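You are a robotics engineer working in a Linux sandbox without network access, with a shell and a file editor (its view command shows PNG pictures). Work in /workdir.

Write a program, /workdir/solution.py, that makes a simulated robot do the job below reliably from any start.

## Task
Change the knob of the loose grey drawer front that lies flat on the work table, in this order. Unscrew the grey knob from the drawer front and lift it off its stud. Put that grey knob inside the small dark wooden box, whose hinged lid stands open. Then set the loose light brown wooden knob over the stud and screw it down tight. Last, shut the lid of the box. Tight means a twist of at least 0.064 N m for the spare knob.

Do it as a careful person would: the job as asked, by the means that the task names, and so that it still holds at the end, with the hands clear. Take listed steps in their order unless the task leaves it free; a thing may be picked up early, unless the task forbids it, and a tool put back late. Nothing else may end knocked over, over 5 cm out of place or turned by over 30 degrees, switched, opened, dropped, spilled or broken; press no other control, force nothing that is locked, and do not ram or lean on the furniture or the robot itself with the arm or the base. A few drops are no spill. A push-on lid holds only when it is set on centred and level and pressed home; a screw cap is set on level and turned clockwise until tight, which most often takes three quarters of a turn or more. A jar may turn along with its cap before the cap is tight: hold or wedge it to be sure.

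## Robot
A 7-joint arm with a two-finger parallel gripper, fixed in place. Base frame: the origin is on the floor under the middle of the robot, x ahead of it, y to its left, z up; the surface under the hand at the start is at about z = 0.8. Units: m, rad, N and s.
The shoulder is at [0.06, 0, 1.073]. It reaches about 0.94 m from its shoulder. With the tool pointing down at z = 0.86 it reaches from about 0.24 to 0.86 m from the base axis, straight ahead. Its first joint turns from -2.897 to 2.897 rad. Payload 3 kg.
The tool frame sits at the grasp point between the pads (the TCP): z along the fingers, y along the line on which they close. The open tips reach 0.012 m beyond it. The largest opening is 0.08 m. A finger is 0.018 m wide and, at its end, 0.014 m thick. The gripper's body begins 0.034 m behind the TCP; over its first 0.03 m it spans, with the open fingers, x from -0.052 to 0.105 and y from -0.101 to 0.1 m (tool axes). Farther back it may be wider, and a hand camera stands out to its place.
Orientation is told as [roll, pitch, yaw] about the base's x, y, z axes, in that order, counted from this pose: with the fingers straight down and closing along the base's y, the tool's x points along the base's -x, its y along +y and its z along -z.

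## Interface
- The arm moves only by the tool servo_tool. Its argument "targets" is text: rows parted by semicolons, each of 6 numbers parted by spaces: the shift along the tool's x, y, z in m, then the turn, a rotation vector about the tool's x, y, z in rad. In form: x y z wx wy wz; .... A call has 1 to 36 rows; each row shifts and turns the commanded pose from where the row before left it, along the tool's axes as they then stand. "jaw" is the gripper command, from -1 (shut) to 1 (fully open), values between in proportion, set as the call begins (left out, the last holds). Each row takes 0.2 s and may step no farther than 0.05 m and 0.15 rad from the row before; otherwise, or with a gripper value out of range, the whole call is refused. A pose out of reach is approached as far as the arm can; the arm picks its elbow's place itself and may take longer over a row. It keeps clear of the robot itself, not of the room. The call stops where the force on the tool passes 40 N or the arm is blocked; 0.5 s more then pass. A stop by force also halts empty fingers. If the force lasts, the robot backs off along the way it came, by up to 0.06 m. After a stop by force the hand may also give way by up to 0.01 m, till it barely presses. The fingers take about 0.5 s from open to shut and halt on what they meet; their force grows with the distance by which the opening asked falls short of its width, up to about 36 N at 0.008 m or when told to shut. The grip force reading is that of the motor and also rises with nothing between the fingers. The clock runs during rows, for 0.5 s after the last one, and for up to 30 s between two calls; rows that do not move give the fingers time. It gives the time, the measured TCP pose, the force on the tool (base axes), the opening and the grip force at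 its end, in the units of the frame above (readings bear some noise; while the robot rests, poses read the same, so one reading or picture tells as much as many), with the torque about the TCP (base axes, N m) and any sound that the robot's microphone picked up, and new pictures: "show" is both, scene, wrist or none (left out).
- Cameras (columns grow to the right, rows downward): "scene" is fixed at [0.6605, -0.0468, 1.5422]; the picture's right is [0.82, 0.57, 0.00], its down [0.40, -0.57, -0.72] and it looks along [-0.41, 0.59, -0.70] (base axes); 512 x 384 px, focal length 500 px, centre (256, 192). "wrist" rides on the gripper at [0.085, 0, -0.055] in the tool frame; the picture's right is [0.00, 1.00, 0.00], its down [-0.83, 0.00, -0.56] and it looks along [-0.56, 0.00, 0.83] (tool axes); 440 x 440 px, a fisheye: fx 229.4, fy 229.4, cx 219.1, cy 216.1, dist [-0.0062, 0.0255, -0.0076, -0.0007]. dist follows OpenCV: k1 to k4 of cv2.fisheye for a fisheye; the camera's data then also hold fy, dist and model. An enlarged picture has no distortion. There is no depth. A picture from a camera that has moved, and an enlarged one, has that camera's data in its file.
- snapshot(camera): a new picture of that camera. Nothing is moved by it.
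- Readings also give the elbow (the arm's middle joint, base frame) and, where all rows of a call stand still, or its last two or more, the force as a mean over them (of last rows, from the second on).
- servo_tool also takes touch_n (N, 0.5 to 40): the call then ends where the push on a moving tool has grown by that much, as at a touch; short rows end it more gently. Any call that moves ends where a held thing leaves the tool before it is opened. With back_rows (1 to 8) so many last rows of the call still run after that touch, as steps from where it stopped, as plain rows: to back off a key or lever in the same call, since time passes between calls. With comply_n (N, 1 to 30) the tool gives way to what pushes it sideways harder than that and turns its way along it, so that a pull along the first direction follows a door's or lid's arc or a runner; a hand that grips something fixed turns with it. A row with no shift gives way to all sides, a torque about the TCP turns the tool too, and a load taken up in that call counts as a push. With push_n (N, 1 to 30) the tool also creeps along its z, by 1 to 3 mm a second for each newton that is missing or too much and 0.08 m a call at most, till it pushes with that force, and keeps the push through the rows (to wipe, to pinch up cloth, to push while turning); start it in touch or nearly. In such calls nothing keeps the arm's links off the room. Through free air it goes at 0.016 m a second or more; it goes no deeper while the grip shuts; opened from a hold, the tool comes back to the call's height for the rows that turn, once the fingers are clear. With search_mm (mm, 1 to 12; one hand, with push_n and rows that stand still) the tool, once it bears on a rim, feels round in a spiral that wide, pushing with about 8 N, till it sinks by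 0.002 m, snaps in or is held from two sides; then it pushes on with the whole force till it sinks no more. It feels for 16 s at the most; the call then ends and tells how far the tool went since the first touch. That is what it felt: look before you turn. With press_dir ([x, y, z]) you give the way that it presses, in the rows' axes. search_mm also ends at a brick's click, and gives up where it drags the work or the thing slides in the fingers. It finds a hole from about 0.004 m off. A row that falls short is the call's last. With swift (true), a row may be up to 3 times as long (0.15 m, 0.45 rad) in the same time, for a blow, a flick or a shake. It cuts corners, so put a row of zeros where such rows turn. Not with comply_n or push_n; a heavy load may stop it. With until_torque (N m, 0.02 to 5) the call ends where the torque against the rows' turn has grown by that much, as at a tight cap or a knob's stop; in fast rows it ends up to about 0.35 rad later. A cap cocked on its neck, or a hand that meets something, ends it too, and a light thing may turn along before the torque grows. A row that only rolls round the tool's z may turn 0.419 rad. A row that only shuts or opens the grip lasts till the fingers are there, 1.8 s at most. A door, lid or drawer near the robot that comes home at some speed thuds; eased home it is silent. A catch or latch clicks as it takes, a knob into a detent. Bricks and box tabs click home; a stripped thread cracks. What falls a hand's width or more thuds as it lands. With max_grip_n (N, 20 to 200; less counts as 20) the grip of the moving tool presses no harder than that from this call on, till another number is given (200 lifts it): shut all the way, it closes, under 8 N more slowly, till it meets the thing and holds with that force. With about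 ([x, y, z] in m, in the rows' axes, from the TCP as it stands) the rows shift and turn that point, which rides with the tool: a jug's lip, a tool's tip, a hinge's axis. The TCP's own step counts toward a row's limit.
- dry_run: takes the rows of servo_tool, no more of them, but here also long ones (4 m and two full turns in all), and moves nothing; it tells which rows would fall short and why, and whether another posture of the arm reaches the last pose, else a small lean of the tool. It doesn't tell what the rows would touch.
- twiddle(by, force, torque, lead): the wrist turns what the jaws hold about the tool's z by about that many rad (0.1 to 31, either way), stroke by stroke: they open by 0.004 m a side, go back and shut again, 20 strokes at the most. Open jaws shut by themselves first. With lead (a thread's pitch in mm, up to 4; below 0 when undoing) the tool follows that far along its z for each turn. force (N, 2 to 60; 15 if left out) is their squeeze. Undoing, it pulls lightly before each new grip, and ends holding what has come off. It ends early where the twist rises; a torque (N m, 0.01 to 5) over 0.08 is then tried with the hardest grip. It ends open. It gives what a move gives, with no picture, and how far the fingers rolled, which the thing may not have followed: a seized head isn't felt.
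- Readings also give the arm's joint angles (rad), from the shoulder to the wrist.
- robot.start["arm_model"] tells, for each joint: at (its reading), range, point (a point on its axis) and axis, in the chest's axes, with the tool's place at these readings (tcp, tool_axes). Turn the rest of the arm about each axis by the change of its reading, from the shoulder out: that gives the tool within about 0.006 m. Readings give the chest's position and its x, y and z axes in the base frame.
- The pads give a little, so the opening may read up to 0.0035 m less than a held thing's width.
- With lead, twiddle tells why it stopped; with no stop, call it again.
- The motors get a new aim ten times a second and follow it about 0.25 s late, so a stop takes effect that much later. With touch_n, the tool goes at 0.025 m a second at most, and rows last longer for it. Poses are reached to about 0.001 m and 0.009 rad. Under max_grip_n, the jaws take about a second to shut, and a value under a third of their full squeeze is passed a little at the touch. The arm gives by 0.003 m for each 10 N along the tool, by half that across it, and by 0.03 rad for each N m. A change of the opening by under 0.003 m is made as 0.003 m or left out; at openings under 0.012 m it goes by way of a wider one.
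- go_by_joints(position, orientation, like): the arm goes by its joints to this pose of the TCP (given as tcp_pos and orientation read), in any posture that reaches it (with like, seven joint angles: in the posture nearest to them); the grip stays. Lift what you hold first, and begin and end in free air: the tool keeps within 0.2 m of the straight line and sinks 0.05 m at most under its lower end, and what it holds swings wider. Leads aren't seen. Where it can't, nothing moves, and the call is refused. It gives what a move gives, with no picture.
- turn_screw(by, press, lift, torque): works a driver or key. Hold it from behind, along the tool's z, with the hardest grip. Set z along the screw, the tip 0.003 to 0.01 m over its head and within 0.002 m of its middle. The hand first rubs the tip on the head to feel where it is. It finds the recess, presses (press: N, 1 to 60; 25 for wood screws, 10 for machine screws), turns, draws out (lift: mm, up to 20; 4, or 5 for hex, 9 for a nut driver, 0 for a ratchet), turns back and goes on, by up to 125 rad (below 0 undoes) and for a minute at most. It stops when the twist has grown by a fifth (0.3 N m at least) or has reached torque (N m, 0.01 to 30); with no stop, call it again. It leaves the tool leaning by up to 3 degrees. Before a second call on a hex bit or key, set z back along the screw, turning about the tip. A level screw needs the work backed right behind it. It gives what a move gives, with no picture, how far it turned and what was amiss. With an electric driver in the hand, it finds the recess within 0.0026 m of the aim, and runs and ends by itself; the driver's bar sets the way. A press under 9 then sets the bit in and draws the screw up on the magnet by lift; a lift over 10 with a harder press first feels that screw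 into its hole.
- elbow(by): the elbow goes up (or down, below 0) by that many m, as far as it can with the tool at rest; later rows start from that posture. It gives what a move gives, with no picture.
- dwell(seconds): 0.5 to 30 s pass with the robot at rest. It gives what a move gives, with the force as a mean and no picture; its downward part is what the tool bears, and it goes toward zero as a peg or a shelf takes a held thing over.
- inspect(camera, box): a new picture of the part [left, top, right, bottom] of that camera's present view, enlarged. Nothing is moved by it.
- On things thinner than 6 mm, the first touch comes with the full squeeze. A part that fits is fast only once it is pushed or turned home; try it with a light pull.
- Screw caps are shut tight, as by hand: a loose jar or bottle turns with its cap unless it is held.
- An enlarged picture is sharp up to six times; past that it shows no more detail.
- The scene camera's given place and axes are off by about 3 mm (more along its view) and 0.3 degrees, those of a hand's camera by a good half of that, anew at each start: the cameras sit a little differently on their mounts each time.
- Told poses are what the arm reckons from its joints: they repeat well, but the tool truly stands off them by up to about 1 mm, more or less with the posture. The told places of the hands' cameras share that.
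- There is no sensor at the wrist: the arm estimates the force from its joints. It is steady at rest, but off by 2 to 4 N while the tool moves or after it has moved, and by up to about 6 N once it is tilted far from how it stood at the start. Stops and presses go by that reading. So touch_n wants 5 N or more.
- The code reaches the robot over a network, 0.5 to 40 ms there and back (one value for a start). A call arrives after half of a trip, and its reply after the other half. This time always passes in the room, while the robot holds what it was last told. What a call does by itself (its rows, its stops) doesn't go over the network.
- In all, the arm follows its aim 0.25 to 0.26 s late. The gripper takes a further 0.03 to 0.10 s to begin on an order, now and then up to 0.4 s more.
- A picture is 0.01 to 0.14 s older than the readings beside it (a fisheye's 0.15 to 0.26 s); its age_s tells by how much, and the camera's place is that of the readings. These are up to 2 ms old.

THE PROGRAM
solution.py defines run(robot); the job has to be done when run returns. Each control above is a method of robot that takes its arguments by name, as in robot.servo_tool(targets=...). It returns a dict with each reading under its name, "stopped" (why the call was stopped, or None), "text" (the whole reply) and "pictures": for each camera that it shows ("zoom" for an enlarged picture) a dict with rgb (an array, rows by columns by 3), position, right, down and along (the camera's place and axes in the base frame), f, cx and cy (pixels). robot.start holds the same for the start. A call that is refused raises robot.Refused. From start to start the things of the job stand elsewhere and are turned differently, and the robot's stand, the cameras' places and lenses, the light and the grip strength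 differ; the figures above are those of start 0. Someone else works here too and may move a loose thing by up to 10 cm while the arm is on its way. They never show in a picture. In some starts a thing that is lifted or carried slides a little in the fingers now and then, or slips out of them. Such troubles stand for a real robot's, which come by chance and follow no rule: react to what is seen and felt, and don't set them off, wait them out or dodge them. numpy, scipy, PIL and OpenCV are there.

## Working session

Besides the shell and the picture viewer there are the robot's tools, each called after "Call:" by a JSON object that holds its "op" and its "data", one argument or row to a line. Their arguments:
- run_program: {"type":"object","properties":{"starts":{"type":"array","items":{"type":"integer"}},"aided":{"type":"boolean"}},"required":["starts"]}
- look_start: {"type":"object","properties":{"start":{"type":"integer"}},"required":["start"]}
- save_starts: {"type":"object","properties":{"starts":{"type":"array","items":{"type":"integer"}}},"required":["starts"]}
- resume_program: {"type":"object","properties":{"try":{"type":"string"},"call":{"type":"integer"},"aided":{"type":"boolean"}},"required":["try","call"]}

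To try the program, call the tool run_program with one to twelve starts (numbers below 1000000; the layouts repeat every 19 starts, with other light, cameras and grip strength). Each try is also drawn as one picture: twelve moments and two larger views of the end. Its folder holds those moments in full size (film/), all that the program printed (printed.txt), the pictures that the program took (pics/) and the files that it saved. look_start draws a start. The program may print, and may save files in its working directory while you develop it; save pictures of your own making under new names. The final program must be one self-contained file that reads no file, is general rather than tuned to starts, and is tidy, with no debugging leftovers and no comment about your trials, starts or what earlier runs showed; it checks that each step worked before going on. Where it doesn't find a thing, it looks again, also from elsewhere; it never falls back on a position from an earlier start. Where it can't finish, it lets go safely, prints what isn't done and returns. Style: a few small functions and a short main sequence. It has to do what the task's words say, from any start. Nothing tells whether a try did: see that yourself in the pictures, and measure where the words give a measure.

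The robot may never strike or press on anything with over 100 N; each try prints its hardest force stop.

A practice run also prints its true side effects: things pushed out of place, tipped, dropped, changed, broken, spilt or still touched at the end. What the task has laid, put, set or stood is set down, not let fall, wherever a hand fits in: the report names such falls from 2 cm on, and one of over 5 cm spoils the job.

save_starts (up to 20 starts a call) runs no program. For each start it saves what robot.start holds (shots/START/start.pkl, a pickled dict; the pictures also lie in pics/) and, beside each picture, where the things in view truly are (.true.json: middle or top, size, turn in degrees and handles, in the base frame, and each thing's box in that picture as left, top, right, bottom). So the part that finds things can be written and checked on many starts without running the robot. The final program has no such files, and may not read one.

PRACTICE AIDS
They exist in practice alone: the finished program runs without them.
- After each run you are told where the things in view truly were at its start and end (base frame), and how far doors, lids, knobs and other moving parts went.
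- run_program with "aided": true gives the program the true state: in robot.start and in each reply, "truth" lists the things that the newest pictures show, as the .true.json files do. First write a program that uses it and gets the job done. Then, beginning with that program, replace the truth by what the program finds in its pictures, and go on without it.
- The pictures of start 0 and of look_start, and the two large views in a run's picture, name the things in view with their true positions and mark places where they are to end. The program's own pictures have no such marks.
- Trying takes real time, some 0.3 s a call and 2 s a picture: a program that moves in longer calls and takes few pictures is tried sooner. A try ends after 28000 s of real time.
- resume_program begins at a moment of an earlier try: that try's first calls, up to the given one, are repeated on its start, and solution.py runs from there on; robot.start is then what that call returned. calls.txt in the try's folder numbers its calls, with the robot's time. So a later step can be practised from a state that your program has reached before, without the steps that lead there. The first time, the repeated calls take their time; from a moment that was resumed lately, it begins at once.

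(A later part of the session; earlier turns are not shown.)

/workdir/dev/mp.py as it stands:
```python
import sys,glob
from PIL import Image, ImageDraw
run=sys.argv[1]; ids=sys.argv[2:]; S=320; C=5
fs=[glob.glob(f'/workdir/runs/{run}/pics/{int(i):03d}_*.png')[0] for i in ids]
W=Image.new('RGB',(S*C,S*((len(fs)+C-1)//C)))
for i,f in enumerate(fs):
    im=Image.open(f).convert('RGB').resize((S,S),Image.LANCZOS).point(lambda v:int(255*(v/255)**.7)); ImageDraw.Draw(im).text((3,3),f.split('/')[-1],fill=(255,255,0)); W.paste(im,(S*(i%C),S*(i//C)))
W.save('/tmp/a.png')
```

Call:
{"op": "run_program", "data": {
  "starts": [700,701,702,703,704,705,706,707,708,709,710,711]
}}

```text
start 700: the program ran to its end; ended at 944 s after 514 calls; force stops 0; side effects: none; picture: runs/049_start700/film.png
truly, at the start (base frame, m): spare drawer front middle [0.286, 0.619, 0.82], turned 135.0 degrees; wooden knob middle [0.286, 0.619, 0.845], turned 135.0 degrees; keepsake box middle [0.503, 0.363, 0.837], turned -120.0 degrees; keepsake box lid middle [0.56, 0.33, 0.925], turned to 100.0 degrees (shut 0.0, open 100.0); wood chip middle [0.553, 0.268, 0.802], turned 62.0 degrees
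truly, at the end (base frame, m): spare drawer front middle [0.284, 0.616, 0.82], turned 133.0 degrees; wooden knob middle [0.483, 0.37, 0.825], turned 10.0 degrees; keepsake box middle [0.499, 0.361, 0.837], turned -120.0 degrees; keepsake box lid middle [0.499, 0.362, 0.882], turned to -0.0 degrees (shut 0.0, open 100.0); wood chip middle [0.553, 0.268, 0.802], turned 62.0 degrees; wood chip middle [0.647, 0.4, 0.802], turned 150.0 degrees; sanding block middle [0.728, 0.389, 0.815], turned 140.0 degrees; pine offcut middle [0.697, 0.202, 0.809], turned 135.0 degrees; sander switch middle [0.835, 0.273, 0.879], slid to 0.0 (shut 0.0, open 0.014); palm sander middle [0.882, 0.309, 0.865], turned -45.0 degrees; paint brush middle [0.697, 0.598, 0.808], turned 133.0 degrees; linen spray bottle trigger middle [0.53, 0.742, 0.98], turned to -0.0 degrees (shut 0.0, open 20.0); lid middle [0.841, 0.629, 0.899], turned -45.0 degrees; spare knob middle [0.284, 0.616, 0.845], turned 113.0 degrees
truly, parts that move: keepsake box lid turns from 0 (shut) to 100 (open) degrees: 100 at the start, -0 to 100 on the way, -0 at the end; linen spray bottle trigger turns from 0 (shut) to 20 (open) degrees: -0 at the start, -0 to -0 on the way, -0 at the end; sander switch slides from 0 (shut) to 14 (open) mm: 0 at the start, 0 to 0 on the way, 0 at the end; surface cleaner bottle trigger turns from 0 (shut) to 20 (open) degrees: -0 at the start, -0 to -0 on the way, -0 at the end; desk fan vanes turns from 0 (shut) to 180 (open) degrees: 0 at the start, 0 to 0 on the way, 0 at the end; desk fan speed dial turns from 0 (shut) to 120 (open) degrees: 0 at the start, 0 to 0 on the way, 0 at the end
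calibrate: the stud is not to be seen

start 701: the program ran to its end; ended at 957 s after 541 calls; force stops 0; side effects: none; picture: runs/049_start701/film.png
truly, at the start (base frame, m): spare drawer front middle [0.287, 0.619, 0.82], turned 135.0 degrees; wooden knob middle [0.287, 0.619, 0.845], turned 135.0 degrees; keepsake box middle [0.498, 0.368, 0.837], turned 127.0 degrees; keepsake box lid middle [0.445, 0.328, 0.925], turned to 100.0 degrees (shut 0.0, open 100.0); pine offcut middle [0.697, 0.201, 0.809], turned 135.0 degrees
truly, at the end (base frame, m): spare drawer front middle [0.288, 0.62, 0.82], turned 133.0 degrees; wooden knob middle [0.51, 0.375, 0.825], turned -119.0 degrees; keepsake box middle [0.499, 0.368, 0.837], turned 127.0 degrees; keepsake box lid middle [0.499, 0.369, 0.882], turned to -0.0 degrees (shut 0.0, open 100.0); wood chip middle [0.553, 0.268, 0.802], turned 62.0 degrees; wood chip middle [0.647, 0.4, 0.802], turned 150.0 degrees; pine offcut middle [0.697, 0.201, 0.809], turned 135.0 degrees; sanding block middle [0.728, 0.389, 0.815], turned 140.0 degrees; spare knob middle [0.288, 0.62, 0.845], turned 122.0 degrees; linen spray bottle trigger middle [0.53, 0.742, 0.98], turned to -0.0 degrees (shut 0.0, open 20.0); paint brush middle [0.697, 0.597, 0.808], turned 133.0 degrees
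truly, parts that move: keepsake box lid turns from 0 (shut) to 100 (open) degrees: 100 at the start, -0 to 100 on the way, -0 at the end; linen spray bottle trigger turns from 0 (shut) to 20 (open) degrees: -0 at the start, -0 to -0 on the way, -0 at the end; surface cleaner bottle trigger turns from 0 (shut) to 20 (open) degrees: -0 at the start, -0 to -0 on the way, -0 at the end; sander switch slides from 0 (shut) to 14 (open) mm: 0 at the start, 0 to 0 on the way, 0 at the end; desk fan vanes turns from 0 (shut) to 180 (open) degrees: 0 at the start, 0 to 0 on the way, 0 at the end; desk fan speed dial turns from 0 (shut) to 120 (open) degrees: 0 at the start, 0 to 0 on the way, 0 at the end
calibrate: the stud is not bare
calibrate: the stud is not bare
calibrate: the stud is not bare
screw_on: stopped in row 4: the held thing left the tool; the commanded pose is now the measured one

start 702: the program ran to its end; ended at 1050 s after 605 calls; force stops 0; side effects: none; picture: runs/049_start702/film.png
truly, at the start (base frame, m): spare drawer front middle [0.286, 0.689, 0.82], turned 135.0 degrees; wooden knob middle [0.286, 0.689, 0.845], turned 135.0 degrees; keepsake box middle [0.539, 0.502, 0.837], turned 117.0 degrees; keepsake box lid middle [0.48, 0.472, 0.925], turned to 100.0 degrees (shut 0.0, open 100.0); wood chip middle [0.553, 0.338, 0.802], turned 62.0 degrees
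truly, at the end (base frame, m): spare drawer front middle [0.283, 0.694, 0.82], turned 130.0 degrees; wooden knob middle [0.547, 0.511, 0.825], turned -120.0 degrees; keepsake box middle [0.538, 0.505, 0.837], turned 118.0 degrees; keepsake box lid middle [0.539, 0.505, 0.882], turned to -0.0 degrees (shut 0.0, open 100.0); wood chip middle [0.553, 0.338, 0.802], turned 62.0 degrees; wood chip middle [0.647, 0.47, 0.802], turned 150.0 degrees; sanding block middle [0.728, 0.46, 0.815], turned 140.0 degrees; linen spray bottle trigger middle [0.53, 0.813, 0.98], turned to -0.0 degrees (shut 0.0, open 20.0); spare knob middle [0.283, 0.694, 0.845], turned 6.0 degrees; paint brush middle [0.697, 0.668, 0.808], turned 133.0 degrees; pine offcut middle [0.697, 0.272, 0.809], turned 135.0 degrees; linen spray bottle middle [0.552, 0.834, 0.912], turned 45.0 degrees
truly, parts that move: keepsake box lid turns from 0 (shut) to 100 (open) degrees: 100 at the start, -0 to 100 on the way, -0 at the end; linen spray bottle trigger turns from 0 (shut) to 20 (open) degrees: -0 at the start, -0 to -0 on the way, -0 at the end; sander switch slides from 0 (shut) to 14 (open) mm: 0 at the start, 0 to 0 on the way, 0 at the end; surface cleaner bottle trigger turns from 0 (shut) to 20 (open) degrees: -0 at the start, -0 to -0 on the way, -0 at the end; desk fan vanes turns from 0 (shut) to 180 (open) degrees: 0 at the start, 0 to 0 on the way, 0 at the end; desk fan speed dial turns from 0 (shut) to 120 (open) degrees: 0 at the start, 0 to 0 on the way, 0 at the end
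calibrate: the stud is not to be seen
screw_on: the wooden knob has to be stood up first

start 703: the program ran to its end; ended at 2003 s after 1139 calls; force stops 0; side effects: none; picture: runs/049_start703/film.png
truly, at the start (base frame, m): spare drawer front middle [0.251, 0.583, 0.82], turned 135.0 degrees; wooden knob middle [0.251, 0.583, 0.845], turned 135.0 degrees; keepsake box middle [0.518, 0.392, 0.837], turned 55.0 degrees; keepsake box lid middle [0.464, 0.43, 0.925], turned to 100.0 degrees (shut 0.0, open 100.0); wood chip middle [0.518, 0.232, 0.802], turned 62.0 degrees; pine offcut middle [0.661, 0.166, 0.809], turned 135.0 degrees
truly, at the end (base frame, m): spare drawer front middle [0.252, 0.577, 0.82], turned 122.0 degrees; wooden knob middle [0.531, 0.382, 0.823], turned -57.0 degrees; keepsake box middle [0.518, 0.389, 0.837], turned 54.0 degrees; keepsake box lid middle [0.518, 0.389, 0.882], turned to -0.0 degrees (shut 0.0, open 100.0); linen spray bottle trigger middle [0.495, 0.707, 0.98], turned to -0.0 degrees (shut 0.0, open 20.0); wood chip middle [0.611, 0.364, 0.802], turned 150.0 degrees; wood chip middle [0.518, 0.232, 0.802], turned 62.0 degrees; spare knob middle [0.252, 0.577, 0.845], turned 98.0 degrees; sanding block middle [0.693, 0.354, 0.815], turned 140.0 degrees; paint brush middle [0.661, 0.562, 0.808], turned 133.0 degrees; linen spray bottle middle [0.516, 0.728, 0.912], turned 45.0 degrees; surface cleaner bottle trigger middle [0.589, 0.773, 1.025], turned to -0.0 degrees (shut 0.0, open 20.0); pine offcut middle [0.663, 0.168, 0.809], turned 135.0 degrees; rinsing jar middle [0.711, 0.689, 0.867], turned 45.0 degrees; surface cleaner bottle middle [0.615, 0.799, 0.935], turned 45.0 degrees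; paint jar middle [0.806, 0.594, 0.851], turned -45.0 degrees
truly, parts that move: keepsake box lid turns from 0 (shut) to 100 (open) degrees: 100 at the start, -0 to 100 on the way, -0 at the end; desk fan vanes turns from 0 (shut) to 180 (open) degrees: 0 at the start, 0 to 0 on the way, 0 at the end; linen spray bottle trigger turns from 0 (shut) to 20 (open) degrees: -0 at the start, -0 to -0 on the way, -0 at the end; sander switch slides from 0 (shut) to 14 (open) mm: 0 at the start, 0 to 0 on the way, 0 at the end; surface cleaner bottle trigger turns from 0 (shut) to 20 (open) degrees: -0 at the start, -0 to -0 on the way, -0 at the end; desk fan speed dial turns from 0 (shut) to 120 (open) degrees: 0 at the start, 0 to 0 on the way, 0 at the end
stow: stopped in row 34: the held thing left the tool; the commanded pose is now the measured one
stow: stopped in row 6: the held thing left the tool; the commanded pose is now the measured one
stow: the hand met something
stow: the hand met something
stow: the grey knob is not to be seen
stow: the hand met something
stow: the hand met something
stow: the grey knob is not to be seen
stow: the hand met something
stow: the hand met something
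stow: the grey knob is not to be seen

start 704: the program ran to its end; ended at 985 s after 541 calls; force stops 0; side effects: none; picture: runs/049_start704/film.png
truly, at the start (base frame, m): spare drawer front middle [0.251, 0.654, 0.82], turned 135.0 degrees; wooden knob middle [0.251, 0.654, 0.845], turned 135.0 degrees; keepsake box middle [0.539, 0.495, 0.837], turned 125.0 degrees; keepsake box lid middle [0.485, 0.457, 0.925], turned to 100.0 degrees (shut 0.0, open 100.0)
truly, at the end (base frame, m): spare drawer front middle [0.246, 0.66, 0.82], turned 129.0 degrees; wooden knob middle [0.552, 0.505, 0.825], turned -110.0 degrees; keepsake box middle [0.54, 0.498, 0.837], turned 125.0 degrees; keepsake box lid middle [0.54, 0.498, 0.882], turned to -0.0 degrees (shut 0.0, open 100.0); wood chip middle [0.611, 0.435, 0.802], turned 150.0 degrees; wood chip middle [0.518, 0.303, 0.802], turned 62.0 degrees; sanding block middle [0.693, 0.424, 0.815], turned 140.0 degrees; linen spray bottle trigger middle [0.495, 0.777, 0.98], turned to -0.0 degrees (shut 0.0, open 20.0); paint brush middle [0.661, 0.633, 0.808], turned 133.0 degrees; spare knob middle [0.246, 0.66, 0.845], turned 76.0 degrees; pine offcut middle [0.661, 0.237, 0.809], turned 135.0 degrees; linen spray bottle middle [0.516, 0.799, 0.912], turned 45.0 degrees; surface cleaner bottle trigger middle [0.589, 0.844, 1.025], turned to -0.0 degrees (shut 0.0, open 20.0); palm sander middle [0.847, 0.345, 0.865], turned -45.0 degrees; wood chip middle [0.785, 0.241, 0.802], turned 88.0 degrees
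truly, parts that move: keepsake box lid turns from 0 (shut) to 100 (open) degrees: 100 at the start, -0 to 100 on the way, -0 at the end; linen spray bottle trigger turns from 0 (shut) to 20 (open) degrees: -0 at the start, -0 to -0 on the way, -0 at the end; desk fan vanes turns from 0 (shut) to 180 (open) degrees: 0 at the start, 0 to 0 on the way, 0 at the end; surface cleaner bottle trigger turns from 0 (shut) to 20 (open) degrees: -0 at the start, -0 to -0 on the way, -0 at the end; sander switch slides from 0 (shut) to 14 (open) mm: 0 at the start, 0 to 0 on the way, 0 at the end; desk fan speed dial turns from 0 (shut) to 120 (open) degrees: 0 at the start, 0 to 0 on the way, 0 at the end

start 705: the program ran to its end; ended at 1253 s after 656 calls; force stops 0; side effects: none; picture: runs/049_start705/film.png
truly, at the start (base frame, m): spare drawer front middle [0.216, 0.619, 0.82], turned 135.0 degrees; wooden knob middle [0.216, 0.619, 0.845], turned 135.0 degrees; keepsake box middle [0.444, 0.496, 0.837], turned 172.0 degrees; keepsake box lid middle [0.435, 0.431, 0.925], turned to 100.0 degrees (shut 0.0, open 100.0); pine offcut middle [0.626, 0.201, 0.809], turned 135.0 degrees; sanding block middle [0.658, 0.389, 0.815], turned 140.0 degrees
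truly, at the end (base frame, m): spare drawer front middle [0.209, 0.612, 0.82], turned 131.0 degrees; wooden knob middle [0.442, 0.513, 0.825], turned -71.0 degrees; keepsake box middle [0.443, 0.498, 0.837], turned 172.0 degrees; keepsake box lid middle [0.443, 0.498, 0.882], turned to -0.0 degrees (shut 0.0, open 100.0); wood chip middle [0.576, 0.4, 0.802], turned 150.0 degrees; linen spray bottle trigger middle [0.459, 0.742, 0.98], turned to -0.0 degrees (shut 0.0, open 20.0); sanding block middle [0.658, 0.389, 0.815], turned 140.0 degrees; spare knob middle [0.209, 0.612, 0.845], turned -177.0 degrees; paint brush middle [0.626, 0.597, 0.808], turned 133.0 degrees; pine offcut middle [0.626, 0.201, 0.809], turned 135.0 degrees; linen spray bottle middle [0.481, 0.764, 0.912], turned 45.0 degrees; surface cleaner bottle trigger middle [0.554, 0.808, 1.025], turned to -0.0 degrees (shut 0.0, open 20.0); sander switch middle [0.765, 0.272, 0.879], slid to 0.0 (shut 0.0, open 0.014); lid middle [0.771, 0.629, 0.899], turned -45.0 degrees; rinsing jar middle [0.675, 0.725, 0.867], turned 45.0 degrees; palm sander middle [0.811, 0.309, 0.865], turned -45.0 degrees
truly, parts that move: keepsake box lid turns from 0 (shut) to 100 (open) degrees: 100 at the start, 0 to 100 on the way, -0 at the end; linen spray bottle trigger turns from 0 (shut) to 20 (open) degrees: -0 at the start, -0 to -0 on the way, -0 at the end; desk fan vanes turns from 0 (shut) to 180 (open) degrees: 0 at the start, 0 to 0 on the way, 0 at the end; surface cleaner bottle trigger turns from 0 (shut) to 20 (open) degrees: -0 at the start, -0 to -0 on the way, -0 at the end; desk fan speed dial turns from 0 (shut) to 120 (open) degrees: 0 at the start, 0 to 0 on the way, 0 at the end; sander switch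 slides from 0 (shut) to 14 (open) mm: 0 at the start, 0 to 0 on the way, 0 at the end
screw_on: the drawer front had turned along with the knob

start 706: the program ran to its end; ended at 1078 s after 613 calls; force stops 0; side effects: none; picture: runs/049_start706/film.png
truly, at the start (base frame, m): spare drawer front middle [0.251, 0.654, 0.82], turned 135.0 degrees; wooden knob middle [0.251, 0.654, 0.845], turned 135.0 degrees; keepsake box middle [0.437, 0.417, 0.837], turned -41.0 degrees; keepsake box lid middle [0.48, 0.467, 0.925], turned to 100.0 degrees (shut 0.0, open 100.0)
truly, at the end (base frame, m): spare drawer front middle [0.249, 0.65, 0.82], turned 125.0 degrees; wooden knob middle [0.426, 0.404, 0.825], turned 76.0 degrees; keepsake box middle [0.435, 0.416, 0.837], turned -41.0 degrees; keepsake box lid middle [0.435, 0.415, 0.882], turned to -0.0 degrees (shut 0.0, open 100.0); wood chip middle [0.611, 0.435, 0.802], turned 150.0 degrees; wood chip middle [0.518, 0.303, 0.802], turned 62.0 degrees; linen spray bottle trigger middle [0.495, 0.777, 0.98], turned to -0.0 degrees (shut 0.0, open 20.0); sanding block middle [0.693, 0.424, 0.815], turned 140.0 degrees; paint brush middle [0.661, 0.633, 0.808], turned 133.0 degrees; spare knob middle [0.249, 0.65, 0.845], turned 106.0 degrees; linen spray bottle middle [0.516, 0.799, 0.912], turned 45.0 degrees; pine offcut middle [0.661, 0.237, 0.809], turned 135.0 degrees; surface cleaner bottle trigger middle [0.589, 0.844, 1.025], turned to -0.0 degrees (shut 0.0, open 20.0); sander switch middle [0.8, 0.308, 0.879], slid to 0.0 (shut 0.0, open 0.014); lid middle [0.806, 0.665, 0.899], turned -45.0 degrees; rinsing jar middle [0.711, 0.76, 0.867], turned 45.0 degrees
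truly, parts that move: keepsake box lid turns from 0 (shut) to 100 (open) degrees: 100 at the start, -0 to 100 on the way, -0 at the end; linen spray bottle trigger turns from 0 (shut) to 20 (open) degrees: -0 at the start, -0 to -0 on the way, -0 at the end; desk fan vanes turns from 0 (shut) to 180 (open) degrees: 0 at the start, 0 to 0 on the way, 0 at the end; surface cleaner bottle trigger turns from 0 (shut) to 20 (open) degrees: -0 at the start, -0 to -0 on the way, -0 at the end; sander switch slides from 0 (shut) to 14 (open) mm: 0 at the start, 0 to 0 on the way, 0 at the end; desk fan speed dial turns from 0 (shut) to 120 (open) degrees: 0 at the start, 0 to 0 on the way, 0 at the end
unscrew: the knob has slid in the fingers

start 707: the program ran to its end; ended at 921 s after 525 calls; force stops 0; side effects: none; picture: runs/049_start707/film.png
truly, at the start (base frame, m): spare drawer front middle [0.322, 0.654, 0.82], turned 135.0 degrees; wooden knob middle [0.322, 0.654, 0.845], turned 135.0 degrees; keepsake box middle [0.443, 0.409, 0.837], turned -110.0 degrees; keepsake box lid middle [0.505, 0.386, 0.925], turned to 100.0 degrees (shut 0.0, open 100.0)
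truly, at the end (base frame, m): spare drawer front middle [0.325, 0.658, 0.82], turned 121.0 degrees; wooden knob middle [0.43, 0.413, 0.825], turned 16.0 degrees; keepsake box middle [0.442, 0.41, 0.837], turned -110.0 degrees; keepsake box lid middle [0.441, 0.41, 0.882], turned to -0.0 degrees (shut 0.0, open 100.0); wood chip middle [0.589, 0.303, 0.802], turned 62.0 degrees; sanding block middle [0.764, 0.424, 0.815], turned 140.0 degrees; pine offcut middle [0.732, 0.237, 0.809], turned 135.0 degrees; spare knob middle [0.325, 0.658, 0.845], turned 97.0 degrees; linen spray bottle trigger middle [0.565, 0.777, 0.98], turned to -0.0 degrees (shut 0.0, open 20.0); sander switch middle [0.871, 0.308, 0.879], slid to 0.0 (shut 0.0, open 0.014); paint brush middle [0.732, 0.633, 0.808], turned 133.0 degrees
truly, parts that move: keepsake box lid turns from 0 (shut) to 100 (open) degrees: 100 at the start, -0 to 100 on the way, -0 at the end; linen spray bottle trigger turns from 0 (shut) to 20 (open) degrees: -0 at the start, -0 to -0 on the way, -0 at the end; surface cleaner bottle trigger turns from 0 (shut) to 20 (open) degrees: -0 at the start, -0 to -0 on the way, -0 at the end; desk fan vanes turns from 0 (shut) to 180 (open) degrees: 0 at the start, 0 to 0 on the way, 0 at the end; desk fan speed dial turns from 0 (shut) to 120 (open) degrees: 0 at the start, 0 to 0 on the way, 0 at the end; sander switch slides from 0 (shut) to 14 (open) mm: 0 at the start, 0 to 0 on the way, 0 at the end

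start 708: the program ran to its end; ended at 968 s after 460 calls; force stops 0; side effects: none; picture: runs/049_start708/film.png
truly, at the start (base frame, m): spare drawer front middle [0.251, 0.654, 0.82], turned 135.0 degrees; wooden knob middle [0.251, 0.654, 0.845], turned 135.0 degrees; keepsake box middle [0.505, 0.493, 0.837], turned 173.0 degrees; keepsake box lid middle [0.497, 0.428, 0.925], turned to 100.0 degrees (shut 0.0, open 100.0); linen spray bottle trigger middle [0.495, 0.777, 0.98], turned to -0.0 degrees (shut 0.0, open 20.0)
truly, at the end (base frame, m): spare drawer front middle [0.25, 0.653, 0.82], turned 137.0 degrees; wooden knob middle [0.506, 0.511, 0.825], turned -65.0 degrees; keepsake box middle [0.504, 0.496, 0.837], turned 174.0 degrees; keepsake box lid middle [0.504, 0.496, 0.882], turned to -0.0 degrees (shut 0.0, open 100.0); wood chip middle [0.611, 0.435, 0.802], turned 150.0 degrees; sanding block middle [0.693, 0.424, 0.815], turned 140.0 degrees; pine offcut middle [0.661, 0.237, 0.809], turned 135.0 degrees; paint brush middle [0.661, 0.633, 0.808], turned 133.0 degrees; sander switch middle [0.8, 0.308, 0.879], slid to 0.0 (shut 0.0, open 0.014); spare knob middle [0.25, 0.653, 0.845], turned 133.0 degrees; palm sander middle [0.847, 0.345, 0.865], turned -45.0 degrees; linen spray bottle middle [0.516, 0.799, 0.912], turned 45.0 degrees; lid middle [0.806, 0.665, 0.899], turned -45.0 degrees; surface cleaner bottle trigger middle [0.589, 0.844, 1.025], turned to -0.0 degrees (shut 0.0, open 20.0); paint jar middle [0.806, 0.665, 0.851], turned -45.0 degrees; rinsing jar middle [0.711, 0.76, 0.867], turned 45.0 degrees
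truly, parts that move: keepsake box lid turns from 0 (shut) to 100 (open) degrees: 100 at the start, -0 to 100 on the way, -0 at the end; linen spray bottle trigger turns from 0 (shut) to 20 (open) degrees: -0 at the start, -0 to -0 on the way, -0 at the end; desk fan vanes turns from 0 (shut) to 180 (open) degrees: 0 at the start, 0 to 0 on the way, 0 at the end; surface cleaner bottle trigger turns from 0 (shut) to 20 (open) degrees: -0 at the start, -0 to -0 on the way, -0 at the end; sander switch slides from 0 (shut) to 14 (open) mm: 0 at the start, 0 to 0 on the way, 0 at the end; desk fan speed dial turns from 0 (shut) to 120 (open) degrees: 0 at the start, 0 to 0 on the way, 0 at the end

start 709: the program ran to its end; ended at 986 s after 545 calls; force stops 0; side effects: none; picture: runs/049_start709/film.png
truly, at the start (base frame, m): spare drawer front middle [0.251, 0.654, 0.82], turned 135.0 degrees; wooden knob middle [0.251, 0.654, 0.845], turned 135.0 degrees; keepsake box middle [0.528, 0.564, 0.837], turned 101.0 degrees; keepsake box lid middle [0.463, 0.552, 0.925], turned to 100.0 degrees (shut 0.0, open 100.0)
truly, at the end (base frame, m): spare drawer front middle [0.254, 0.648, 0.82], turned 127.0 degrees; wooden knob middle [0.541, 0.569, 0.825], turned -138.0 degrees; keepsake box middle [0.53, 0.566, 0.837], turned 101.0 degrees; keepsake box lid middle [0.53, 0.566, 0.882], turned to -0.0 degrees (shut 0.0, open 100.0); linen spray bottle trigger middle [0.495, 0.777, 0.98], turned to -0.0 degrees (shut 0.0, open 20.0); spare knob middle [0.254, 0.648, 0.845], turned 16.0 degrees; linen spray bottle middle [0.516, 0.799, 0.912], turned 45.0 degrees; wood chip middle [0.611, 0.435, 0.802], turned 150.0 degrees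; paint brush middle [0.661, 0.633, 0.808], turned 133.0 degrees; sanding block middle [0.693, 0.424, 0.815], turned 140.0 degrees; wood chip middle [0.518, 0.303, 0.802], turned 62.0 degrees; rinsing jar middle [0.711, 0.76, 0.867], turned 45.0 degrees; surface cleaner bottle middle [0.615, 0.87, 0.935], turned 45.0 degrees; cleaning sponge middle [0.29, 0.841, 0.816]; pine offcut middle [0.661, 0.237, 0.809], turned 135.0 degrees; desk fan speed dial middle [0.385, 0.944, 0.847], turned to 0.0 degrees (shut 0.0, open 120.0)
truly, parts that move: keepsake box lid turns from 0 (shut) to 100 (open) degrees: 100 at the start, -0 to 100 on the way, -0 at the end; linen spray bottle trigger turns from 0 (shut) to 20 (open) degrees: -0 at the start, -0 to -0 on the way, -0 at the end; surface cleaner bottle trigger turns from 0 (shut) to 20 (open) degrees: -0 at the start, -0 to -0 on the way, -0 at the end; desk fan vanes turns from 0 (shut) to 180 (open) degrees: 0 at the start, 0 to 0 on the way, 0 at the end; desk fan speed dial turns from 0 (shut) to 120 (open) degrees: 0 at the start, 0 to 0 on the way, 0 at the end
screw_on: the wooden knob has to be stood up first

start 710: the program ran to its end; ended at 5282 s after 2284 calls; force stops 0; side effects: spare front was pushed out of place; picture: runs/049_start710/film.png
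truly, at the start (base frame, m): spare drawer front middle [0.59, 0.285, 0.82], turned 90.0 degrees; wooden knob middle [0.59, 0.285, 0.845], turned 90.0 degrees; keepsake box middle [0.558, -0.059, 0.837], turned -100.0 degrees; keepsake box lid middle [0.623, -0.07, 0.925], turned to 100.0 degrees (shut 0.0, open 100.0)
truly, at the end (base frame, m): spare drawer front middle [0.664, 0.316, 0.82], turned 92.0 degrees; wooden knob middle [0.664, 0.316, 0.857], turned -166.0 degrees; keepsake box middle [0.558, -0.059, 0.837], turned -100.0 degrees; keepsake box lid middle [0.623, -0.07, 0.925], turned to 100.0 degrees (shut 0.0, open 100.0)
truly, parts that move: keepsake box lid turns from 0 (shut) to 100 (open) degrees: 100 at the start, 100 to 100 on the way, 100 at the end; desk fan vanes turns from 0 (shut) to 180 (open) degrees: 0 at the start, -0.5 to 0 on the way, -0.5 at the end; linen spray bottle trigger turns from 0 (shut) to 20 (open) degrees: -0 at the start, -0 to -0 on the way, -0 at the end; surface cleaner bottle trigger turns from 0 (shut) to 20 (open) degrees: -0 at the start, -0 to -0 on the way, -0 at the end; sander switch slides from 0 (shut) to 14 (open) mm: 0 at the start, 0 to 0 on the way, 0 at the end; desk fan speed dial turns from 0 (shut) to 120 (open) degrees: 0 at the start, 0 to 0 on the way, 0 at the end; iron heat dial turns from 0 (shut) to 270 (open) degrees: 0 at the start, 0 to 0 on the way, 0 at the end
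stow: stopped in row 10: the held thing left the tool; the commanded pose is now the measured one
stow: the grey knob is not to be seen
stow: the grey knob is not to be seen
stow: the grey knob is not to be seen
stow: the grey knob is not to be seen
stow: the grey knob is not to be seen
stow: the grey knob is not to be seen
stow: the grey knob is not to be seen
stow: the grey knob is not to be seen
stow: the grey knob is not to be seen
stow: the grey knob is not to be seen
stow: the grey knob is not to be seen
stow: the grey knob is not to be seen
stow: the grey knob is not to be seen
stow: the arm fell short
stow: the grey knob is not to be seen
stow: the grey knob is not to be seen
stow: the grey knob is not to be seen
stow: the grey knob is not to be seen
stow: the arm fell short
Not done: stow, calibrate, screw_on, shut_lid

start 711: the program ran to its end; ended at 1222 s after 712 calls; force stops 0; side effects: none; picture: runs/049_start711/film.png
truly, at the start (base frame, m): spare drawer front middle [0.251, 0.654, 0.82], turned 135.0 degrees; wooden knob middle [0.251, 0.654, 0.845], turned 135.0 degrees; keepsake box middle [0.395, 0.379, 0.837], turned -155.0 degrees; keepsake box lid middle [0.423, 0.319, 0.925], turned to 100.0 degrees (shut 0.0, open 100.0)
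truly, at the end (base frame, m): spare drawer front middle [0.247, 0.653, 0.82], turned 132.0 degrees; wooden knob middle [0.385, 0.392, 0.825], turned -35.0 degrees; keepsake box middle [0.391, 0.38, 0.837], turned -155.0 degrees; keepsake box lid middle [0.391, 0.38, 0.882], turned to -0.0 degrees (shut 0.0, open 100.0); wood chip middle [0.518, 0.303, 0.802], turned 62.0 degrees; wood chip middle [0.611, 0.435, 0.802], turned 150.0 degrees; pine offcut middle [0.661, 0.237, 0.809], turned 135.0 degrees; sanding block middle [0.693, 0.424, 0.815], turned 140.0 degrees; sander switch middle [0.8, 0.308, 0.879], slid to 0.0 (shut 0.0, open 0.014); spare knob middle [0.247, 0.653, 0.845], turned 125.0 degrees
truly, parts that move: keepsake box lid turns from 0 (shut) to 100 (open) degrees: 100 at the start, -0 to 100 on the way, -0 at the end; linen spray bottle trigger turns from 0 (shut) to 20 (open) degrees: -0 at the start, -0 to -0 on the way, -0 at the end; sander switch slides from 0 (shut) to 14 (open) mm: 0 at the start, 0 to 0 on the way, 0 at the end; surface cleaner bottle trigger turns from 0 (shut) to 20 (open) degrees: -0 at the start, -0 to -0 on the way, -0 at the end; desk fan vanes turns from 0 (shut) to 180 (open) degrees: 0 at the start, 0 to 0 on the way, 0 at the end; desk fan speed dial turns from 0 (shut) to 120 (open) degrees: 0 at the start, 0 to 0 on the way, 0 at the end
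unscrew: the knob has slid in the fingers
```

```bash
cd /workdir; cmp solution.py old/solution_049.py && echo same; ls runs/049_start710; ls runs/049_start710/pics | grep png | head -50 | tr '\n' ' '; echo; grep -n "snapshot\|inspect" runs/049_start710/calls.txt | head -50 | tr '\n' ';'
```

```text
same
calls.txt
film
film.png
pics
printed.txt
solution.py
000_scene.png 000_wrist.png 001_scene.png 007_wrist.png 011_wrist.png 014_wrist.png 018_wrist.png 021_wrist.png 025_wrist.png 029_wrist.png 032_wrist.png 037_wrist.png 041_zoom.png 1000_wrist.png 1001_zoom.png 1004_wrist.png 1005_zoom.png 1008_zoom.png 1011_zoom.png 1015_zoom.png 1018_zoom.png 1021_zoom.png 1024_zoom.png 1027_zoom.png 1030_zoom.png 1033_zoom.png 1037_zoom.png 1041_zoom.png 1044_zoom.png 1048_wrist.png 1049_zoom.png 1050_zoom.png 1051_zoom.png 1054_wrist.png 1055_zoom.png 1056_zoom.png 1057_zoom.png 1061_wrist.png 1062_zoom.png 1063_zoom.png 1064_zoom.png 1067_wrist.png 1068_zoom.png 1069_zoom.png 1070_zoom.png 1074_zoom.png 1078_zoom.png 1082_zoom.png 1086_zoom.png 1089_wrist.png 
1:1 0.0 s snapshot;5:5 21.0 s snapshot;8:8 25.0 s snapshot;11:11 28.5 s snapshot;14:14 33.5 s snapshot;17:17 37.0 s snapshot;20:20 41.0 s snapshot;23:23 45.9 s snapshot;26:26 50.9 s snapshot;30:30 72.7 s snapshot;33:33 77.2 s inspect;158:158 287.8 s snapshot;160:160 289.0 s snapshot;169:169 300.8 s snapshot;171:171 301.9 s snapshot;180:180 314.3 s snapshot;182:182 315.4 s snapshot;191:191 327.8 s snapshot;193:193 329.0 s snapshot;195:195 330.2 s snapshot;203:203 346.7 s snapshot;204:204 348.3 s inspect;207:207 353.0 s snapshot;208:208 354.8 s inspect;211:211 362.6 s inspect;214:214 367.5 s inspect;217:217 377.1 s inspect;220:220 383.0 s inspect;223:223 388.9 s inspect;226:226 394.0 s inspect;229:229 400.1 s inspect;232:232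 407.3 s inspect;235:235 412.7 s inspect;238:238 421.9 s inspect;241:241 429.6 s inspect;244:244 436.9 s inspect;247:247 442.5 s snapshot;248:248 442.5 s inspect;249:249 443.0 s inspect;250:250 443.4 s inspect;253:253 447.3 s snapshot;254:254 447.4 s inspect;255:255 447.8 s inspect;256:256 448.3 s inspect;259:259 452.2 s snapshot;260:260 452.3 s inspect;261:261 452.8 s inspect;262:262 453.2 s inspect;265:265 456.8 s snapshot;266:266 456.9 s inspect;
```

View /workdir/runs/049_start710/film.png

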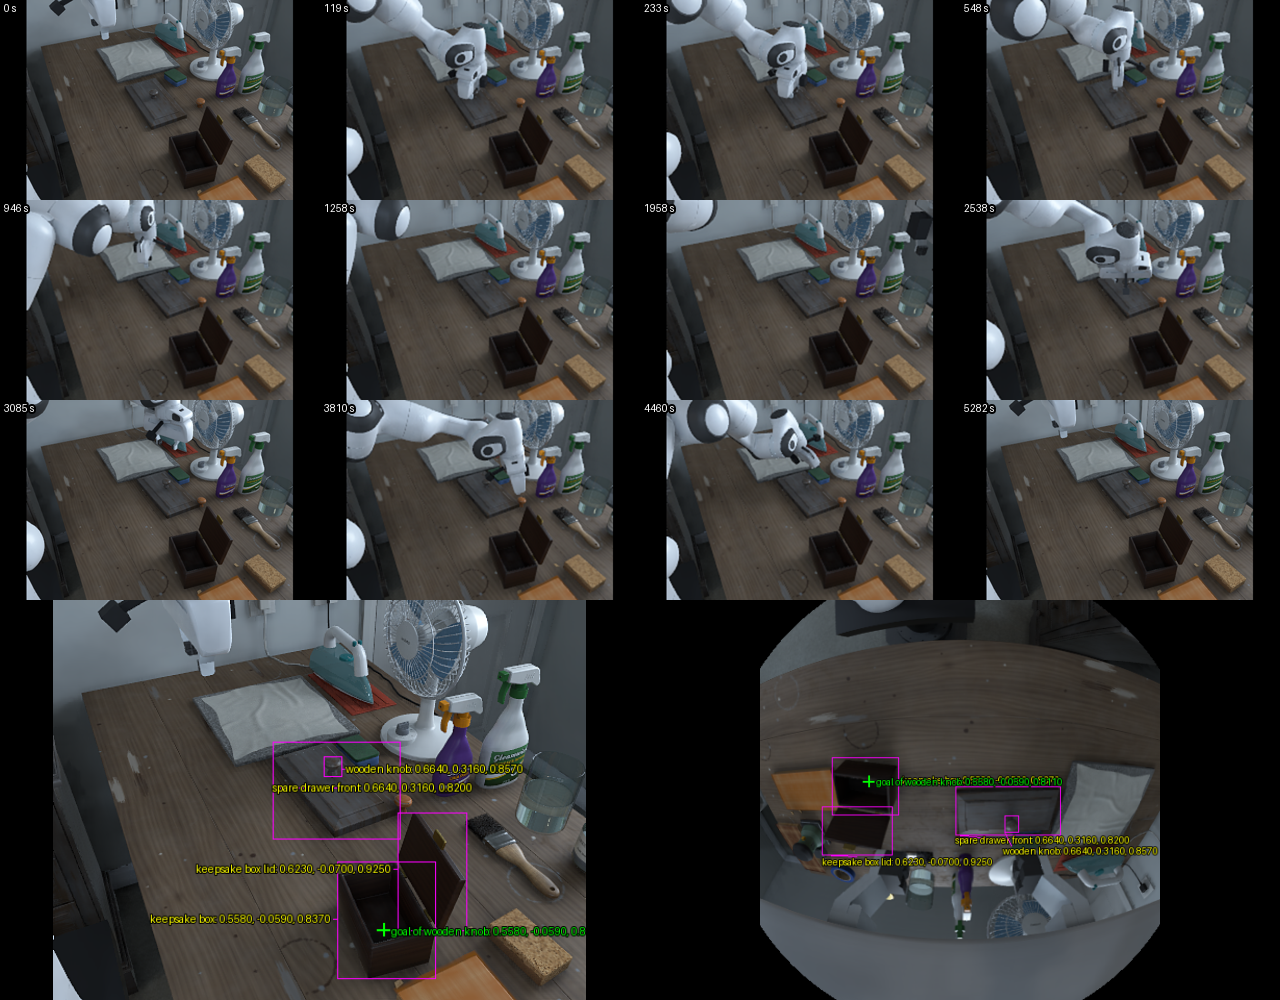

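```bash
cd /workdir; ls runs/049_start710/pics | grep png | sort -n | sed -n 18,95p | tr '\n' ' '; echo; sed -n '193,204p' runs/049_start710/calls.txt; grep -n " s " runs/049_start710/calls.txt | awk '$2>540 && $2<960' | grep -v servo | cut -d: -f2 | tr '\n' ';'; ls runs/049_start710/film
```

```text
212_wrist.png 214_wrist.png 224_wrist.png 226_wrist.png 228_scene.png 236_wrist.png 237_zoom.png 241_wrist.png 242_zoom.png 245_zoom.png 249_zoom.png 252_zoom.png 255_zoom.png 259_zoom.png 262_zoom.png 265_zoom.png 268_zoom.png 272_zoom.png 275_zoom.png 278_zoom.png 282_zoom.png 285_wrist.png 286_zoom.png 287_zoom.png 288_zoom.png 291_wrist.png 292_zoom.png 293_zoom.png 294_zoom.png 297_wrist.png 298_zoom.png 299_zoom.png 300_zoom.png 303_wrist.png 304_zoom.png 305_zoom.png 306_zoom.png 310_wrist.png 311_zoom.png 312_zoom.png 313_zoom.png 316_wrist.png 317_zoom.png 318_zoom.png 319_zoom.png 322_wrist.png 323_zoom.png 324_zoom.png 325_zoom.png 328_wrist.png 329_zoom.png 330_zoom.png 331_zoom.png 339_wrist.png 340_zoom.png 343_wrist.png 344_zoom.png 347_zoom.png 350_zoom.png 354_zoom.png 357_zoom.png 360_zoom.png 363_zoom.png 366_zoom.png 370_zoom.png 373_zoom.png 376_zoom.png 379_zoom.png 383_zoom.png 386_wrist.png 387_zoom.png 388_zoom.png 389_zoom.png 392_wrist.png 393_zoom.png 394_zoom.png 395_zoom.png 398_wrist.png 
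193 329.0 s snapshot
194 330.1 s servo_tool
195 330.2 s snapshot
196 332.9 s servo_tool
197 334.1 s servo_tool
198 335.2 s servo_tool
199 336.3 s servo_tool
200 344.2 s servo_tool
201 345.6 s servo_tool
202 346.7 s servo_tool
203 346.7 s snapshot
204 348.3 s inspect
325 541.6 s inspect;328 548.8 s inspect;331 554.2 s inspect;334 562.8 s inspect;337 570.1 s inspect;340 580.8 s inspect;343 585.8 s snapshot;344 585.8 s inspect;345 586.1 s inspect;346 586.5 s inspect;349 590.7 s snapshot;350 590.8 s inspect;351 591.1 s inspect;352 591.5 s inspect;355 596.2 s snapshot;356 596.2 s inspect;357 596.6 s inspect;358 596.9 s inspect;361 600.4 s snapshot;362 600.4 s inspect;363 600.8 s inspect;364 601.0 s inspect;367 605.2 s snapshot;368 605.2 s inspect;369 605.6 s inspect;370 605.9 s inspect;373 610.2 s snapshot;374 610.2 s inspect;375 610.5 s inspect;376 610.8 s inspect;380 629.1 s inspect;384 647.7 s snapshot;385 647.8 s inspect;386 648.0 s inspect;387 648.2 s inspect;390 652.6 s snapshot;391 652.7 s inspect;392 653.0 s inspect;393 653.2 s inspect;400 666.1 s snapshot;401 667.6 s inspect;404 673.7 s snapshot;405 675.4 s inspect;408 683.5 s inspect;411 688.1 s inspect;414 693.0 s inspect;417 700.2 s inspect;420 705.5 s inspect;423 710.9 s inspect;426 720.0 s inspect;429 726.0 s inspect;433 738.3 s inspect;436 747.9 s inspect;439 755.3 s inspect;442 766.6 s inspect;445 774.4 s inspect;448 785.5 s inspect;451 794.4 s snapshot;452 794.4 s inspect;453 794.7 s inspect;454 795.0 s inspect;457 800.0 s snapshot;458 800.0 s inspect;459 800.4 s inspect;460 800.9 s inspect;463 805.6 s snapshot;464 805.6 s inspect;465 806.1 s inspect;466 806.6 s inspect;469 810.5 s snapshot;470 810.6 s inspect;471 810.9 s inspect;472 811.2 s inspect;475 816.6 s snapshot;476 816.6 s inspect;477 817.0 s inspect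;478 817.3 s inspect;481 822.7 s snapshot;482 822.7 s inspect;483 823.1 s inspect;484 823.4 s inspect;487 827.7 s snapshot;488 827.7 s inspect;489 828.0 s inspect;490 828.3 s inspect;493 831.7 s snapshot;494 831.8 s inspect;495 832.0 s inspect;496 832.3 s inspect;502 844.2 s snapshot;503 845.7 s inspect;506 850.4 s snapshot;507 852.0 s inspect;510 860.3 s inspect;513 865.4 s inspect;516 874.6 s inspect;519 880.1 s inspect;522 885.9 s inspect;525 891.5 s inspect;528 897.2 s inspect;531 904.4 s inspect;534 909.6 s inspect;537 918.3 s inspect;540 925.6 s inspect;544 937.3 s inspect;548 950.2 s inspect;00_0s.png
01_119s.png
02_233s.png
03_548s.png
04_946s.png
05_1258s.png
06_1958s.png
07_2538s.png
08_3085s.png
09_3810s.png
10_4460s.png
11_5282s.png
```

```bash
cd /workdir; python3 dev/mp.py 049_start710 224 226 228 241 242 245 249 252 255 259 343 344 347 350 354; grep "wrist\|scene" <(ls runs/049_start710/pics | grep png | sort -n) | sed -n 20,90p | tr '\n' ' '
```

```text
226_wrist.png 228_scene.png 236_wrist.png 241_wrist.png 285_wrist.png 291_wrist.png 297_wrist.png 303_wrist.png 310_wrist.png 316_wrist.png 322_wrist.png 328_wrist.png 339_wrist.png 343_wrist.png 386_wrist.png 392_wrist.png 398_wrist.png 404_wrist.png 410_wrist.png 416_wrist.png 429_wrist.png 435_wrist.png 445_wrist.png 449_wrist.png 499_wrist.png 505_wrist.png 511_wrist.png 518_wrist.png 524_wrist.png 530_wrist.png 536_wrist.png 542_wrist.png 551_wrist.png 556_wrist.png 607_wrist.png 613_wrist.png 619_wrist.png 625_wrist.png 641_wrist.png 647_wrist.png 653_wrist.png 660_wrist.png 669_wrist.png 673_wrist.png 674_scene.png 678_wrist.png 708_wrist.png 714_wrist.png 720_wrist.png 726_wrist.png 742_wrist.png 748_wrist.png 755_wrist.png 769_wrist.png 779_wrist.png 783_wrist.png 826_wrist.png 832_wrist.png 838_wrist.png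 844_wrist.png 860_wrist.png 866_wrist.png 872_wrist.png 878_wrist.png 888_wrist.png 892_wrist.png 931_wrist.png 938_wrist.png 944_wrist.png 950_wrist.png 964_wrist.png 
```

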